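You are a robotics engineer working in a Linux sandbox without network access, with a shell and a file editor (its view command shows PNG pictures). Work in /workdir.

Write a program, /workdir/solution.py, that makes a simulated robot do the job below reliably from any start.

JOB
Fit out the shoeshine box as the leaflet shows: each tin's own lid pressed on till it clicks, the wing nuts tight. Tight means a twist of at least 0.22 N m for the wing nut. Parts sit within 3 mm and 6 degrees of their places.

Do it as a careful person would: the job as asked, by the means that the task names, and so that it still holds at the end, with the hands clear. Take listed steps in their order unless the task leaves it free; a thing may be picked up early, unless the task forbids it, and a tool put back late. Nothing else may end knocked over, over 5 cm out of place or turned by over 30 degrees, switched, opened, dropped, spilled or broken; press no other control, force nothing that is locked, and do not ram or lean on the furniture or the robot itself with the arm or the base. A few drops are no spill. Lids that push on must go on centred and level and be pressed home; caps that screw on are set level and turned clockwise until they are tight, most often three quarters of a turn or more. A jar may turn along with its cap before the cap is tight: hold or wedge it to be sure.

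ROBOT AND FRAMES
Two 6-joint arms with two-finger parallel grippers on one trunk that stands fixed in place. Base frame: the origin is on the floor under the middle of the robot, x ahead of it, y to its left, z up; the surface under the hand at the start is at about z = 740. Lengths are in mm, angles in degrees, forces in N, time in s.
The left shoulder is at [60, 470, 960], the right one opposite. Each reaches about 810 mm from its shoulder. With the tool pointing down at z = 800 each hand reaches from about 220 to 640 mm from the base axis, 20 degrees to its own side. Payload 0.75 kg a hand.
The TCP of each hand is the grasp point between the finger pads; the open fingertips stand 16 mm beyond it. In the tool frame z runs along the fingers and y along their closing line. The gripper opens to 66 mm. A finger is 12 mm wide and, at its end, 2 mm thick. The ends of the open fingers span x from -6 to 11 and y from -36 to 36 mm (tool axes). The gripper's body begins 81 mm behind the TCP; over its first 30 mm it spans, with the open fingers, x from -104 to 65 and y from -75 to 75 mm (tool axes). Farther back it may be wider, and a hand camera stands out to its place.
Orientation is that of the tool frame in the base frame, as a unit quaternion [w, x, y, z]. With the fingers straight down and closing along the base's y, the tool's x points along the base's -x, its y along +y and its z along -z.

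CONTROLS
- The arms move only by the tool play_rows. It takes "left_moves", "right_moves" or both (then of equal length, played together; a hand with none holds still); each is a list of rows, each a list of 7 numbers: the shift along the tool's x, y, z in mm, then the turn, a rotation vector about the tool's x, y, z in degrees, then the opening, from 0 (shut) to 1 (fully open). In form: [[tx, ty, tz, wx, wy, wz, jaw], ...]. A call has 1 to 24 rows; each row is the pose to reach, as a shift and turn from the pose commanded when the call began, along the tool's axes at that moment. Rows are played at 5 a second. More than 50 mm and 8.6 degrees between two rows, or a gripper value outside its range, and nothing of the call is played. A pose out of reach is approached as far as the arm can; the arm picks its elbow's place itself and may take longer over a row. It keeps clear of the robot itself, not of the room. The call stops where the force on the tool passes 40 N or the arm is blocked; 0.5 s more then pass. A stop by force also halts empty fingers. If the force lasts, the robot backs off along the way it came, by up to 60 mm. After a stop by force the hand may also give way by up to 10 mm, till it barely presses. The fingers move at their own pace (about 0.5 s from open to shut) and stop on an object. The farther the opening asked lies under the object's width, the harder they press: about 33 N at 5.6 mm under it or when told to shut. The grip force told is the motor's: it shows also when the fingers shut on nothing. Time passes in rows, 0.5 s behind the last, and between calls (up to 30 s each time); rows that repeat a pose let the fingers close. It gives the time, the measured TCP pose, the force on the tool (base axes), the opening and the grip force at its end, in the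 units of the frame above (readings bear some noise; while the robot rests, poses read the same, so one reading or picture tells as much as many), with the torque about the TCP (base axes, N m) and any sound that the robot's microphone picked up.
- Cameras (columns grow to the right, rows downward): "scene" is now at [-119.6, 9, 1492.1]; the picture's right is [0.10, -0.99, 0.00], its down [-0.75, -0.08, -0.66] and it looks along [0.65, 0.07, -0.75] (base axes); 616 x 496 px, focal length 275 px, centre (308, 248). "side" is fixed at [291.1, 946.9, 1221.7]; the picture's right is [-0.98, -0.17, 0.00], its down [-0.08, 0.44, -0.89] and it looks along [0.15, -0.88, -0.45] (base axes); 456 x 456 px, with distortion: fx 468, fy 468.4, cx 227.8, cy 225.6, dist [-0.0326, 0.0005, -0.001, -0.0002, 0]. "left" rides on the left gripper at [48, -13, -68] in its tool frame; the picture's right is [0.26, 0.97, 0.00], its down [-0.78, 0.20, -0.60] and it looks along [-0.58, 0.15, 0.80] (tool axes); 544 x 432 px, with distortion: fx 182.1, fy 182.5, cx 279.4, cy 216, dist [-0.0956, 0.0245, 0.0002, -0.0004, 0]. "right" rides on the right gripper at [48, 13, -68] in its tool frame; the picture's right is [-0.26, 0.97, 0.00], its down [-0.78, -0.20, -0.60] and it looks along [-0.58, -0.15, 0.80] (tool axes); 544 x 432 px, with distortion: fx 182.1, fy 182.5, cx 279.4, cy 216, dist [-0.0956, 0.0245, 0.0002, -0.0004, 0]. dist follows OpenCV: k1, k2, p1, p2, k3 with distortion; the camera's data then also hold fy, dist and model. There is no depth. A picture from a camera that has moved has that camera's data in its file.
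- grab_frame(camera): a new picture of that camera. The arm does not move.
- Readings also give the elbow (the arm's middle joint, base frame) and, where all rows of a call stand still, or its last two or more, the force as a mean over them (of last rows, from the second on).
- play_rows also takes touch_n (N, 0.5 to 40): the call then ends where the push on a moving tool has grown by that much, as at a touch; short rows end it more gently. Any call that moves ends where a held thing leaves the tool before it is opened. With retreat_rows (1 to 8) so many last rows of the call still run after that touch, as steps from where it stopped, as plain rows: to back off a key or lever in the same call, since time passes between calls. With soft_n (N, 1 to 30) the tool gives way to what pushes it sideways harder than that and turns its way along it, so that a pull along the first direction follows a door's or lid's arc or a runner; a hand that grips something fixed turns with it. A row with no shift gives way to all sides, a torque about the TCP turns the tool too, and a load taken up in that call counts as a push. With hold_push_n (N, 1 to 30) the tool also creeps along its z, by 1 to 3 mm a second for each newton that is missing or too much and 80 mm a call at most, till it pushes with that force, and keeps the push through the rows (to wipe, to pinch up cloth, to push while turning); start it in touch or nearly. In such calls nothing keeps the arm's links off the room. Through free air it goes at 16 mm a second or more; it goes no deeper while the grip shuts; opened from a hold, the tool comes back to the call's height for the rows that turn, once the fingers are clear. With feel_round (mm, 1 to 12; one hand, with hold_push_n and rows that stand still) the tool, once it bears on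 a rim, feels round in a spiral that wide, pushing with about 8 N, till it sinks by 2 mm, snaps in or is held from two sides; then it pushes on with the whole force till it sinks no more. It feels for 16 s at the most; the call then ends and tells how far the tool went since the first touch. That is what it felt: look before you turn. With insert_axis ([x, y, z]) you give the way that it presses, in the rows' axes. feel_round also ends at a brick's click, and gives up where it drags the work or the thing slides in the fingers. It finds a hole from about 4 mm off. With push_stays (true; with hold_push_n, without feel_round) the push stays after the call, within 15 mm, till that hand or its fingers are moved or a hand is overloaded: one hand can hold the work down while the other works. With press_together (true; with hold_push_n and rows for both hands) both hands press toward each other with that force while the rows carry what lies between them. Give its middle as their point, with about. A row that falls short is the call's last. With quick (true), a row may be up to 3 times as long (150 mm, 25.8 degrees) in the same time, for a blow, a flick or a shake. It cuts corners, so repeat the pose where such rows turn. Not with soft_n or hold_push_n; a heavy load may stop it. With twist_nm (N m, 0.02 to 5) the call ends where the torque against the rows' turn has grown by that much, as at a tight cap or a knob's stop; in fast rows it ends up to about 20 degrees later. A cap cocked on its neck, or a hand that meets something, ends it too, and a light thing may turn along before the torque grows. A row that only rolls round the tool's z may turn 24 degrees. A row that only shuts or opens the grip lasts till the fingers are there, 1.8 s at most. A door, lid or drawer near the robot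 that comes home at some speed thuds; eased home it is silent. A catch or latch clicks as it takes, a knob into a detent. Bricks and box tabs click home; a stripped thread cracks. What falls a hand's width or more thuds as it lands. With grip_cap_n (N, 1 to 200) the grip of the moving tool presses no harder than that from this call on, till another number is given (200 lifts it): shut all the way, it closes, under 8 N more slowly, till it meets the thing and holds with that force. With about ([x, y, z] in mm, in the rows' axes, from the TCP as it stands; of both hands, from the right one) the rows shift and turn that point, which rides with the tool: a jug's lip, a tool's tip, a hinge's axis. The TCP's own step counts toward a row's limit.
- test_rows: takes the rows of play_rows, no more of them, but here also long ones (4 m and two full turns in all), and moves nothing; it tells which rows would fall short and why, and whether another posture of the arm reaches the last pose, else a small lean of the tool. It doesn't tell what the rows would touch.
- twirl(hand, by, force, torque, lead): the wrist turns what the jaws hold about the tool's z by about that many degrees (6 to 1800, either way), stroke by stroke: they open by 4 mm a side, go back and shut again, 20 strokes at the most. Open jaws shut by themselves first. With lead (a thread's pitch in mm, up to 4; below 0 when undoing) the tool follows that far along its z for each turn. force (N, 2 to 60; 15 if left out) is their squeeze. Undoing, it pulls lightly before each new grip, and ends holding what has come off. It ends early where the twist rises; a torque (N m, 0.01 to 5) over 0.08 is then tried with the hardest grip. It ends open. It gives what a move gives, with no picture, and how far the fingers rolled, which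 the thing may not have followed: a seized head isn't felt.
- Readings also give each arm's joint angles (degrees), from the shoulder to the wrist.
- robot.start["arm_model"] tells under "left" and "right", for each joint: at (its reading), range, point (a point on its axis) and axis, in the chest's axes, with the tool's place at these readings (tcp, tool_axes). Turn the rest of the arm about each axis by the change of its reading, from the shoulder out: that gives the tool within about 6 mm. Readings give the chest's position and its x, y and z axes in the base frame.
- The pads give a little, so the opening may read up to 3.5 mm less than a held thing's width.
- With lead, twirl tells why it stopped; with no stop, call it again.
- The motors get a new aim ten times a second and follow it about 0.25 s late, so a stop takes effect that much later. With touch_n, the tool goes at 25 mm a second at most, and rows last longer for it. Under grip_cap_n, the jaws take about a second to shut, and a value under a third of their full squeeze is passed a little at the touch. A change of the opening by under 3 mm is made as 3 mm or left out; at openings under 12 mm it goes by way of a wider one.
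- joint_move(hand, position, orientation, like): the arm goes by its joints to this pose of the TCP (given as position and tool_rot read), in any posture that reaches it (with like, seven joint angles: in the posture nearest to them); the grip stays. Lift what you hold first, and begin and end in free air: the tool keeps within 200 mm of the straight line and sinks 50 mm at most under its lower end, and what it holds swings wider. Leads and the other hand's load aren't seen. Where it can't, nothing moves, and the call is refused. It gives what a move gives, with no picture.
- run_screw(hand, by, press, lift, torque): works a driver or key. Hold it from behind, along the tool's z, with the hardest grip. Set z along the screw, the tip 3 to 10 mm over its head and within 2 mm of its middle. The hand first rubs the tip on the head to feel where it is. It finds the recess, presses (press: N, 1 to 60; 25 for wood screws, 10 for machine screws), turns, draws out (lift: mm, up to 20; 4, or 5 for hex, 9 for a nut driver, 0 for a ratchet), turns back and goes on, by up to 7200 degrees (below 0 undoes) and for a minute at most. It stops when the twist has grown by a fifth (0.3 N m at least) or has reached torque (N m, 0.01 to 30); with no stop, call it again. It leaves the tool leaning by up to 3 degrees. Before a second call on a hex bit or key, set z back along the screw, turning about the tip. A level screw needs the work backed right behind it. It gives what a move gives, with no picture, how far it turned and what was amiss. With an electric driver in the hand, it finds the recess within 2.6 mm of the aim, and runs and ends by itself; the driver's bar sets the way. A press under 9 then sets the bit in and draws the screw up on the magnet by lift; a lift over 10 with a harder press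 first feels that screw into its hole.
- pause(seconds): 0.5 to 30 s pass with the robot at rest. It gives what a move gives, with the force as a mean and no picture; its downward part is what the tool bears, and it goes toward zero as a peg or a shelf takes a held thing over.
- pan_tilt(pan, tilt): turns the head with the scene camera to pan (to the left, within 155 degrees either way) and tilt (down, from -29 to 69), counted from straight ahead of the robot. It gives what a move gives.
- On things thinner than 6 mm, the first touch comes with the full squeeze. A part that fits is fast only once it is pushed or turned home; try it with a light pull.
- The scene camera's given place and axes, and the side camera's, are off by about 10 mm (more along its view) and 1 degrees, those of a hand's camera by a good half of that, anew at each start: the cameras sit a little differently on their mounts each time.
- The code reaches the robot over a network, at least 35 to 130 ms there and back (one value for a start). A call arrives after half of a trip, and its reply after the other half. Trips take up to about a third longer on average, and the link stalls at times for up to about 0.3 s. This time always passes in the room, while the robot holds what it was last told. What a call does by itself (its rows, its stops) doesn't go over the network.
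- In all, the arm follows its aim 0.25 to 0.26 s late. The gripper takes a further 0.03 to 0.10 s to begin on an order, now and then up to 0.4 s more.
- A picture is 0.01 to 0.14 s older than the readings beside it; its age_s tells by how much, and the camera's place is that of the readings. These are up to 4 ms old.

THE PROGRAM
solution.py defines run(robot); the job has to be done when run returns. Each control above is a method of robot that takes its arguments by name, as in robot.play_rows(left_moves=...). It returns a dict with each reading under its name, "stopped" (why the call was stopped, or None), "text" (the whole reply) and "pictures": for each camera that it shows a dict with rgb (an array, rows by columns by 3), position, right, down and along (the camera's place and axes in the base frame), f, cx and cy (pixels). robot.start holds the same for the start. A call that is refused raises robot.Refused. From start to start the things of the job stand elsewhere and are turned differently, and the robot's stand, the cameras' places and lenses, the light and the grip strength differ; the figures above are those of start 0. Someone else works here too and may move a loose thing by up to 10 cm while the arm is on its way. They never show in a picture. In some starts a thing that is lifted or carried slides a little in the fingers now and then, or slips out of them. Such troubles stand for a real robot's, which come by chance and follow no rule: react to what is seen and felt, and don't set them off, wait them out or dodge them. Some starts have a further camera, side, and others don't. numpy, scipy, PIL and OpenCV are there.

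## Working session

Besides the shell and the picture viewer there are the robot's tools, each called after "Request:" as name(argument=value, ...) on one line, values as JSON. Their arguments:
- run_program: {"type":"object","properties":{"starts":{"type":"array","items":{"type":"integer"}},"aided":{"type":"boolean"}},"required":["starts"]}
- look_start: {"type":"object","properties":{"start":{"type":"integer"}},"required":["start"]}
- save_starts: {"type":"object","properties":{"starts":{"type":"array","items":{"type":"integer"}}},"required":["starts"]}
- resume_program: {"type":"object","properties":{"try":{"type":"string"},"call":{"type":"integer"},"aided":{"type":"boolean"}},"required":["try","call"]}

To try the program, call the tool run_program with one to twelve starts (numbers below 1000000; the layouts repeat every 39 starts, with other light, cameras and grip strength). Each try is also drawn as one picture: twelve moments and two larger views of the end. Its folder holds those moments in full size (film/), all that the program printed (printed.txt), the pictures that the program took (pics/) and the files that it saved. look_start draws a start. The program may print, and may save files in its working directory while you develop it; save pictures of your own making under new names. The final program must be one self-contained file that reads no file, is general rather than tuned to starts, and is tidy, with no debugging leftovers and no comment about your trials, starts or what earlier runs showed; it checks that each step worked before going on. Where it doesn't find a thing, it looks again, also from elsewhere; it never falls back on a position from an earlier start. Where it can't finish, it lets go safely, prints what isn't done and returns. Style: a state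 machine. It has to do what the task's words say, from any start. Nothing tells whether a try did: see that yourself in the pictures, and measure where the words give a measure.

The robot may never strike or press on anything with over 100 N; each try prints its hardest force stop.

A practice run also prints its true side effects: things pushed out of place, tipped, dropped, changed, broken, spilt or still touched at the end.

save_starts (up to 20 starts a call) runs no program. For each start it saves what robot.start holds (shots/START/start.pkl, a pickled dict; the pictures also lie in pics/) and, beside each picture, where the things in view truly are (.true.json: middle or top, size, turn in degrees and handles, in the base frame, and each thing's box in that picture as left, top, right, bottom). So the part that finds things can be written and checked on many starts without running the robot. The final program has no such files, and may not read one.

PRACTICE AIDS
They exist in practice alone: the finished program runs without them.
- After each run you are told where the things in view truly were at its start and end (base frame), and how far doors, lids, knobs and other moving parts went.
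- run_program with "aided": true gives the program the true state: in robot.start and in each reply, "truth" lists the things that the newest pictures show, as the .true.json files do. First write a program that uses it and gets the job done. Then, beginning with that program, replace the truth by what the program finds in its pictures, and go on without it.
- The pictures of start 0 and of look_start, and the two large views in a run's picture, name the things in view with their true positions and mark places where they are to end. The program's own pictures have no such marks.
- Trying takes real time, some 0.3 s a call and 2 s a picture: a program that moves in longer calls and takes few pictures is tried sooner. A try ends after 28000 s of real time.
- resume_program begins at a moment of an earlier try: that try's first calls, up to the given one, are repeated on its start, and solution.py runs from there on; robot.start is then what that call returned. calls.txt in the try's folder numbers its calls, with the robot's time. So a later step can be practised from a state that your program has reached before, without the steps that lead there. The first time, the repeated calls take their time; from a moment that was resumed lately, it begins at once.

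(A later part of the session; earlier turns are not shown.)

```bash
cd /workdir && sed -n 1,255p src/d_shapes.py && cat src/c_filter.py | head -100
```

```text
# ---------------------------------------------------------------- the things and the gripper (mm)

TABLE_Z, TABLE_HALF = 740.0, vec(360, 625)
DECK_Z, POCKET_Z, WALL_Z, GABLE_Z, STUD_Z = 12.0, 5.0, 43.7, 121.7, 149.6
STUD_X, ROW_Y, POCKET_X, CROSS_X, DAUBER_X = 148.0, 39.0, 95.0, 47.0, 21.0
PEG_LENGTH, BAR_HEIGHT = 12.0, 16.0
DIVIDERS = ("long", "short")
ROUND_KINDS = ("tin", "lid", "bottle", "dauber")


def box_shape():
    """Origin under its middle, x along it, the tins' row and the label toward -y."""
    s = Shape()
    x_out, x_in, y_out, y_in, y_top, y_foot = 153.0, 143.15, 85.8, 76.1, 25.7, 75.8
    s.outline([(-x_out, -y_out, 0), (x_out, -y_out, 0), (x_out, y_out, 0), (-x_out, y_out, 0)])
    s.outline([(-x_in, -y_in, DECK_Z), (x_in, -y_in, DECK_Z), (x_in, y_in, DECK_Z), (-x_in, y_in, DECK_Z)])
    s.solid(corners((-x_in, x_in), (-y_in, y_in), (0, POCKET_Z - 0.5)))
    for a in (-1, 1):
        s.solid(corners((-x_out, x_out), (a * y_out, a * y_in), (0, WALL_Z)))
        s.line((-x_out, a * y_out, WALL_Z), (x_out, a * y_out, WALL_Z))
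        s.line((-x_in, a * y_in, WALL_Z), (x_in, a * y_in, WALL_Z))
        faces = (a * x_out, a * x_in)
        s.solid(np.vstack([corners(faces, (-y_foot, y_foot), (0, WALL_Z)), corners(faces, (-y_top, y_top), [GABLE_Z])]))
        s.outline(corners(faces, (-y_top, y_top), [GABLE_Z])[[0, 1, 3, 2]])
        s.cone(2.9, GABLE_Z, 2.9, STUD_Z, (a * STUD_X, 0))
        s.ring(2.9, STUD_Z, (a * STUD_X, 0))
        s.well(19.9, DECK_Z, POCKET_Z, (a * POCKET_X, ROW_Y))
        s.well(6.0, DECK_Z, POCKET_Z, (a * DAUBER_X, ROW_Y))
        for b in (-1, 1):
            s.line((a * x_out, b * y_out, 0), (a * x_out, b * y_out, WALL_Z))
            s.line((a * x_in, b * y_in, DECK_Z), (a * x_in, b * y_in, WALL_Z))
            s.line((a * x_out, b * y_out, WALL_Z), (a * x_out, b * y_foot, WALL_Z))
            s.block((a * x_in, a * (x_in - 9)), (b * 2.5, b * 8.5), (DECK_Z, WALL_Z), foot=0)
            for x in faces:
                s.line((x, b * y_foot, WALL_Z), (x, b * y_top, GABLE_Z))
            for c in (-1, 1):
                s.block(a * CROSS_X + c * vec(2.5, 8.5), (b * y_in, b * (y_in - 6)), (DECK_Z, WALL_Z), foot=0)
    for x in (-POCKET_X, 0, POCKET_X):
        s.well(28.3, DECK_Z, POCKET_Z, (x, -ROW_Y))
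    return s.done()


def divider_shape(half, notches, notches_up):
    s = Shape()
    whole, notched = (0, 36) if notches_up else (36, 0)
    cuts = [-half] + [x + side for x in notches for side in (-2.5, 2.5)] + [half]
    s.solid(corners((-half, half), (-2, 2), (whole, 18)))
    for xs in zip(cuts[::2], cuts[1::2]):
        s.solid(corners(xs, (-2, 2), (18, notched)))
    for y in (-2.05, 2.05):
        s.line((-half, y, whole), (half, y, whole))
        for a, b in zip(cuts[::2], cuts[1::2]):
            s.line((a + 2, y, notched), (b - 2, y, notched))
        for x in (-half, half):
            s.line((x, y, 0), (x, y, 36))
        for x in cuts[1:-1]:
            s.line((x, y, 18), (x, y, 18 + (notched - 18) * 0.85), spacing=5)
        for x in notches:
            s.line((x - 2.5, y, 18), (x + 2.5, y, 18))
    for x in (-half, half):
        s.line((x, -2, 36), (x, 2, 36), 2)
    return s.done()


def tin_shape():
    s = Shape()
    s.cone(27.65, 0, 27.65, 13.6)
    s.cone(26.8, 13.6, 26.8, 21.2)
    for radius, z, weight in ((27.2, 0, 1), (27.65, 13.6, 0.5), (26.8, 21.2, 0.8)):
        s.ring(radius, z, weight=weight)
    s.well(26.0, 22, 19, weight=0.8)
    return s.done()


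def lid_shape():
    s = Shape()
    s.cone(28.7, 0, 28.7, 9.2)
    s.cone(28.7, 9.2, 27.6, 10.2, weight=0)
    for radius, z, weight in ((29.1, 0, 1), (28.7, 9.2, 0.5), (27.6, 10.2, 0.5)):
        s.ring(radius, z, weight=weight)
    s.ring(24.8, 10.4, weight=2, drawn=True)
    return s.done()


def bottle_shape():
    s = Shape()
    s.cone(19.3, 0, 19.3, 56)
    s.cone(19.3, 56, 13, 64.7, weight=0)
    s.cone(13.55, 64.7, 13.55, 85)
    s.cone(13.55, 85, 12.1, 88, weight=0)
    for z in (0, 10.3, 15.2, 45.7, 50.6):
        s.ring(19.3 if z else 19, z, weight=0.4)
    s.ring(13.55, 64.7)
    s.ring(12.1, 88)
    return s.done()


def dauber_shape():
    s = Shape()
    s.cone(5.3, 0, 5.7, 57.8)
    s.cone(10.6, 57.8, 10.6, 68)
    s.cone(10.55, 68, 12.35, 84)
    for radius, z, weight in ((5.4, 0, 1), (10.6, 57.8, 0.5), (10.55, 68, 1), (12.35, 84, 1)):
        s.ring(radius, z, weight=weight)
    return s.done()


def nut_shape():
    s = Shape()
    s.cone(8.8, 0, 7.15, 11)
    s.ring(8.8, 0)
    s.ring(7.15, 11)
    s.ring(3.2, 11, weight=2)
    wing = [(8.4, 0.6), (14.2, 6.0), (18.0, 15.0), (15.1, 19.4), (9.6, 19.0), (6.5, 11.0)]
    for a in (-1, 1):
        s.solid([(a * x, y, z) for x, z in wing for y in (-1.56, 1.56)])
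        for y in (-1.56, 1.56):
            for (x0, z0), (x1, z1) in zip(wing, wing[1:]):
                s.line((a * x0, y, z0), (a * x1, y, z1), spacing=3)
    return s.done(5)


def plank_shape(half_length, half_width, height, holes):
    s = Shape()
    s.block((-half_length, half_length), (-half_width, half_width), (0, height))
    for x, radius in holes:
        s.ring(radius, height, (x, 0), 2)
    return s.done()


def rounded(half_length, half_width, radius, z):
    rim = circle(radius, z, count=16) @ rz(11.25).T
    return rim + np.sign(rim) * vec(half_length - radius, half_width - radius, 0)


def pad_shape():
    """Origin at the height of its pegs' ends."""
    s = Shape()
    s.solid(np.vstack([rounded(75, 28, 13, PEG_LENGTH), rounded(75, 28, 13, 21)]))
    s.solid(np.vstack([rounded(74, 27.3, 12, 21), rounded(74, 27.3, 12, 24.5)]))
    s.outline(rounded(75, 28, 13, PEG_LENGTH))
    s.outline(rounded(74, 27.3, 12, 24.5))
    for x in (-45, 45):
        s.cone(3.5, 0, 3.5, PEG_LENGTH, (x, 0))
    return s.done()


def rack_shape():
    s = Shape()
    s.block((-75, 75), (-61.7, 61.7), (0, 6), sides=0)
    for xs in ((-60, -40), (40, 60)):
        for ys in ((-61.7, -45), (-39, -3), (3, 39), (45, 61.7)):
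            s.block(xs, ys, (6, 18), foot=0.5)
    return s.done()


def table_shape():
    """The edges of its top, and the room beside and behind it, which the arms keep out of."""
    s = Shape()
    top = corners((-TABLE_HALF[0], TABLE_HALF[0]), (-TABLE_HALF[1], TABLE_HALF[1]), [0])
    s.outline(top[[0, 1, 3, 2]], spacing=30)
    s.line(top[0] - 30 * EZ, top[1] - 30 * EZ, spacing=30)
    s.solid(np.vstack([top - 25 * EZ, top - 30 * EZ]))
    for side in (-1, 1):
        s.solid(corners((-600, 500), side * (TABLE_HALF[1] + vec(70, 200)), (0, 700)))
    s.solid(corners((TABLE_HALF[0], 500), (-700, 700), (0, 700)))
    return s.done(400)


def leaflet_shape():
    """Origin under the middle of its lower edge; it leans back along x."""
    s = Shape()
    sheet = at(pose((0, 0, 4), ry(30)), corners((0, 3), (-210, 210), (0, 297)))
    s.solid(sheet)
    s.outline(sheet[[0, 1, 3, 2]], spacing=20)
    return s.done(20)


def finger_edges(opening):
    """The fingers' edges and screw holes in the tool frame, to find the hand camera's place on its mount."""
    s = Shape()
    for side in (-1, 1):
        def on(x, z, out=0.0):
            return vec(x, side * (opening / 2 + 0.1 * (16 - z) + out), z)
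        for a, b in ((on(-2.5, 16.1), on(7.4, 16.1)), (on(-2.5, 16.1), on(-26.2, -49.6)),
                     (on(1.26, -1.45), on(-18.25, -55.5)), (on(1.26, -1.45), on(9.5, -43.1)),
                     (on(-18.25, -55.5), on(10.4, -55.6)), (on(7.4, 16.1, 2.0), on(16.8, -31.6, 18.5))):
            s.line(a, b, spacing=4)
        s.line(on(7.4, 16.1), on(18.4, -39.3), 0.5, 4)
        for x in (-12.8, -0.8, 11.2):
            for c, d, _ in circle(1.0, 0, count=8):
                s.rows.append(np.r_[on(x + c, -61.9) + EZ * d, -0.4 * d, 0, 0.4 * c, 1, 0])
        s.solid([on(-2.3, 16.1, 0.1), on(7.2, 16.1, 0.1), on(7.2, 16.1, 0.5), on(18.1, -39.3, 0.1),
                 on(16.3, -31.6, 17.5), on(15.4, -39.3, 0.1)])
        for profile, inner in ((((18.4, -39.6), (26.4, -47.6), (26.4, -54.6), (20.4, -59.6), (16.4, -51.6)), 0.2),
                               (((19.4, -57.6), (19.4, -81.6), (-16.6, -81.6), (-16.6, -57.6)), 1.5)):
            s.solid([on(x, z, out) for x, z in profile for out in (inner, 21)])
    return s.done()


@functools.lru_cache(maxsize=None)
def fingers_shape(opening):
    s = Shape()
    for side in (-1, 1):
        def level(xs, inner, outer, *zs):
            return corners(xs, side * (opening / 2 + vec(inner, outer)), zs)
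        waist = level((-21.3, 17.8), 5.2, 24.8, -36)
        s.solid(np.vstack([level((-2.5, 7.4), 0, 2, 16), waist]))
        s.solid(np.vstack([waist, level((-26.5, 26.5), 6, 25.5, -48, -56), level((-19, 21), 7, 25, -80)]))
    return s.done(6)


def hand_shape():
    """The gripper without its fingers: rail, cameras and wrist."""
    s = Shape()
    s.solid(corners((-35, 27), (-75, 75), (-108, -79)))
    s.solid(corners((-104, -30), (-25, 25), (-130, -81)))
    s.solid(corners((33, 64), (-25, 25), (-88, -59)))
    s.solid(np.vstack([circle(48, -100, count=8), circle(48, -235, count=8)]))
    return s.done(14)


def trunk_shape():
    s = Shape()
    s.solid(corners((-200, 176), (-602, 602), (700, 833)))
    return s.done(60)


def link_shape(length, radius):
    s = Shape()
    s.solid(np.vstack([circle(radius, -radius, count=8), circle(radius, length + radius / 2, count=8)]))
    return s.done(25)


HAND_SHAPE, FOREARM_SHAPE, UPPER_ARM_SHAPE = hand_shape(), link_shape(FOREARM, 40), link_shape(UPPER_ARM, 50)
DECK_SHAPE = plank_shape(143, 76, DECK_Z - 0.5, [])
TRUNK_SHAPE = trunk_shape()
SHAPES = {
    "table": table_shape(),
    "leaflet": leaflet_shape(),
    "box": box_shape(),
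    "long": divider_shape(141, (-CROSS_X, CROSS_X), True),
    "short": divider_shape(75, (0,), False),
    "tin": tin_shape(),
    "lid": lid_shape(),
    "bottle": bottle_shape(),
    "dauber": dauber_shape(),
    "bar": plank_shape(166, 27, BAR_HEIGHT, ((-STUD_X, 3.5), (-45, 4), (45, 4), (STUD_X, 3.5))),
    "nut": nut_shape(),
    "pad": pad_shape(),
    "rack": rack_shape(),
    "rest": plank_shape(140.5, 36.4, 20, ()),
}


# ---------------------------------------------------------------- estimation


def adjoint(T):
    """Carries a small motion from the frame T to the frame that T is given in."""
    A = np.zeros((6, 6))
    A[:3, :3] = A[3:, 3:] = T[:3, :3]
    A[:3, 3:] = skew(T[:3, 3]) @ T[:3, :3] * math.pi / 180
    return A


def variances(*deviations):
    return np.diag(np.square(np.hstack(deviations).astype(float)))


class Frame:
    """A pose with its slope: how it moves, in its own axes, with the filter's state."""

    def __init__(self, T, slope):
        self.T, self.slope = T, slope

    def then(self, local, part=None):
        slope = adjoint(inv(local)) @ self.slope
        if part is not None:
            slope[:, part] += np.eye(6)
        return Frame(self.T @ local, slope)

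    def seen_from(self, other):
        T = inv(other.T) @ self.T
        return Frame(T, self.slope - adjoint(inv(T)) @ other.slope)


class Filter:
    """One Kalman filter for the errors of the arms and cameras and for the poses of all things."""

    SIZE = 210

    def __init__(self):
        self.cov = np.zeros((self.SIZE, self.SIZE))
        self.owners, self.used = [], 0

    def enrol(self, owner, *deviations):
        spread = variances(*deviations)
        part = slice(self.used, self.used + len(spread))
        self.used = part.stop
        self.owners.append((owner, part))
        self.cov[part, part] = spread
        return part

    def origin(self):
        return Frame(np.eye(4), np.zeros((6, self.SIZE)))

    def spread(self, frame):
        return frame.slope @ self.cov @ frame.slope.T + 1e-6 * np.eye(6)

    def loosen(self, part, *deviations):
        self.cov[part, part] += variances(*deviations)

    def fade(self, part, share):
        """Keep only this share of what is known about some states."""
        self.cov[part, :] *= share
        self.cov[:, part] *= share

    @contextlib.contextmanager
    def trial(self):
        """Take back, at the end, whatever was learnt meanwhile."""
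        cov, states = self.cov.copy(), [dict(vars(owner)) for owner, _ in self.owners]
        try:
            yield
        finally:
            self.cov = cov
            for (owner, _), state in zip(self.owners, states):
                vars(owner).update(state)

    def observe(self, predict, fit, floor):
        """Take in a fit of the pose that predict() gives; floor is the least uncertainty of any fit."""
        soften = np.linalg.inv(np.eye(6) + fit.information @ floor)
        information, moved = soften @ fit.information, np.zeros(self.SIZE)
        for _ in range(3):
            frame = predict()
            pull = soften @ fit.gradient + information @ (unstep(inv(frame.T) @ fit.T) + frame.slope @ moved)
            cross = self.cov @ frame.slope.T
            gain = cross @ np.linalg.inv(np.eye(6) + information @ frame.slope @ cross)
            change = gain @ pull - moved
            for owner, part in self.owners:
                owner.correct(change[part])
            moved += change
            if np.abs(change).max() < 0.3:
                break
        self.cov -= gain @ information @ cross.T
        self.cov = (self.cov + self.cov.T) / 2
```

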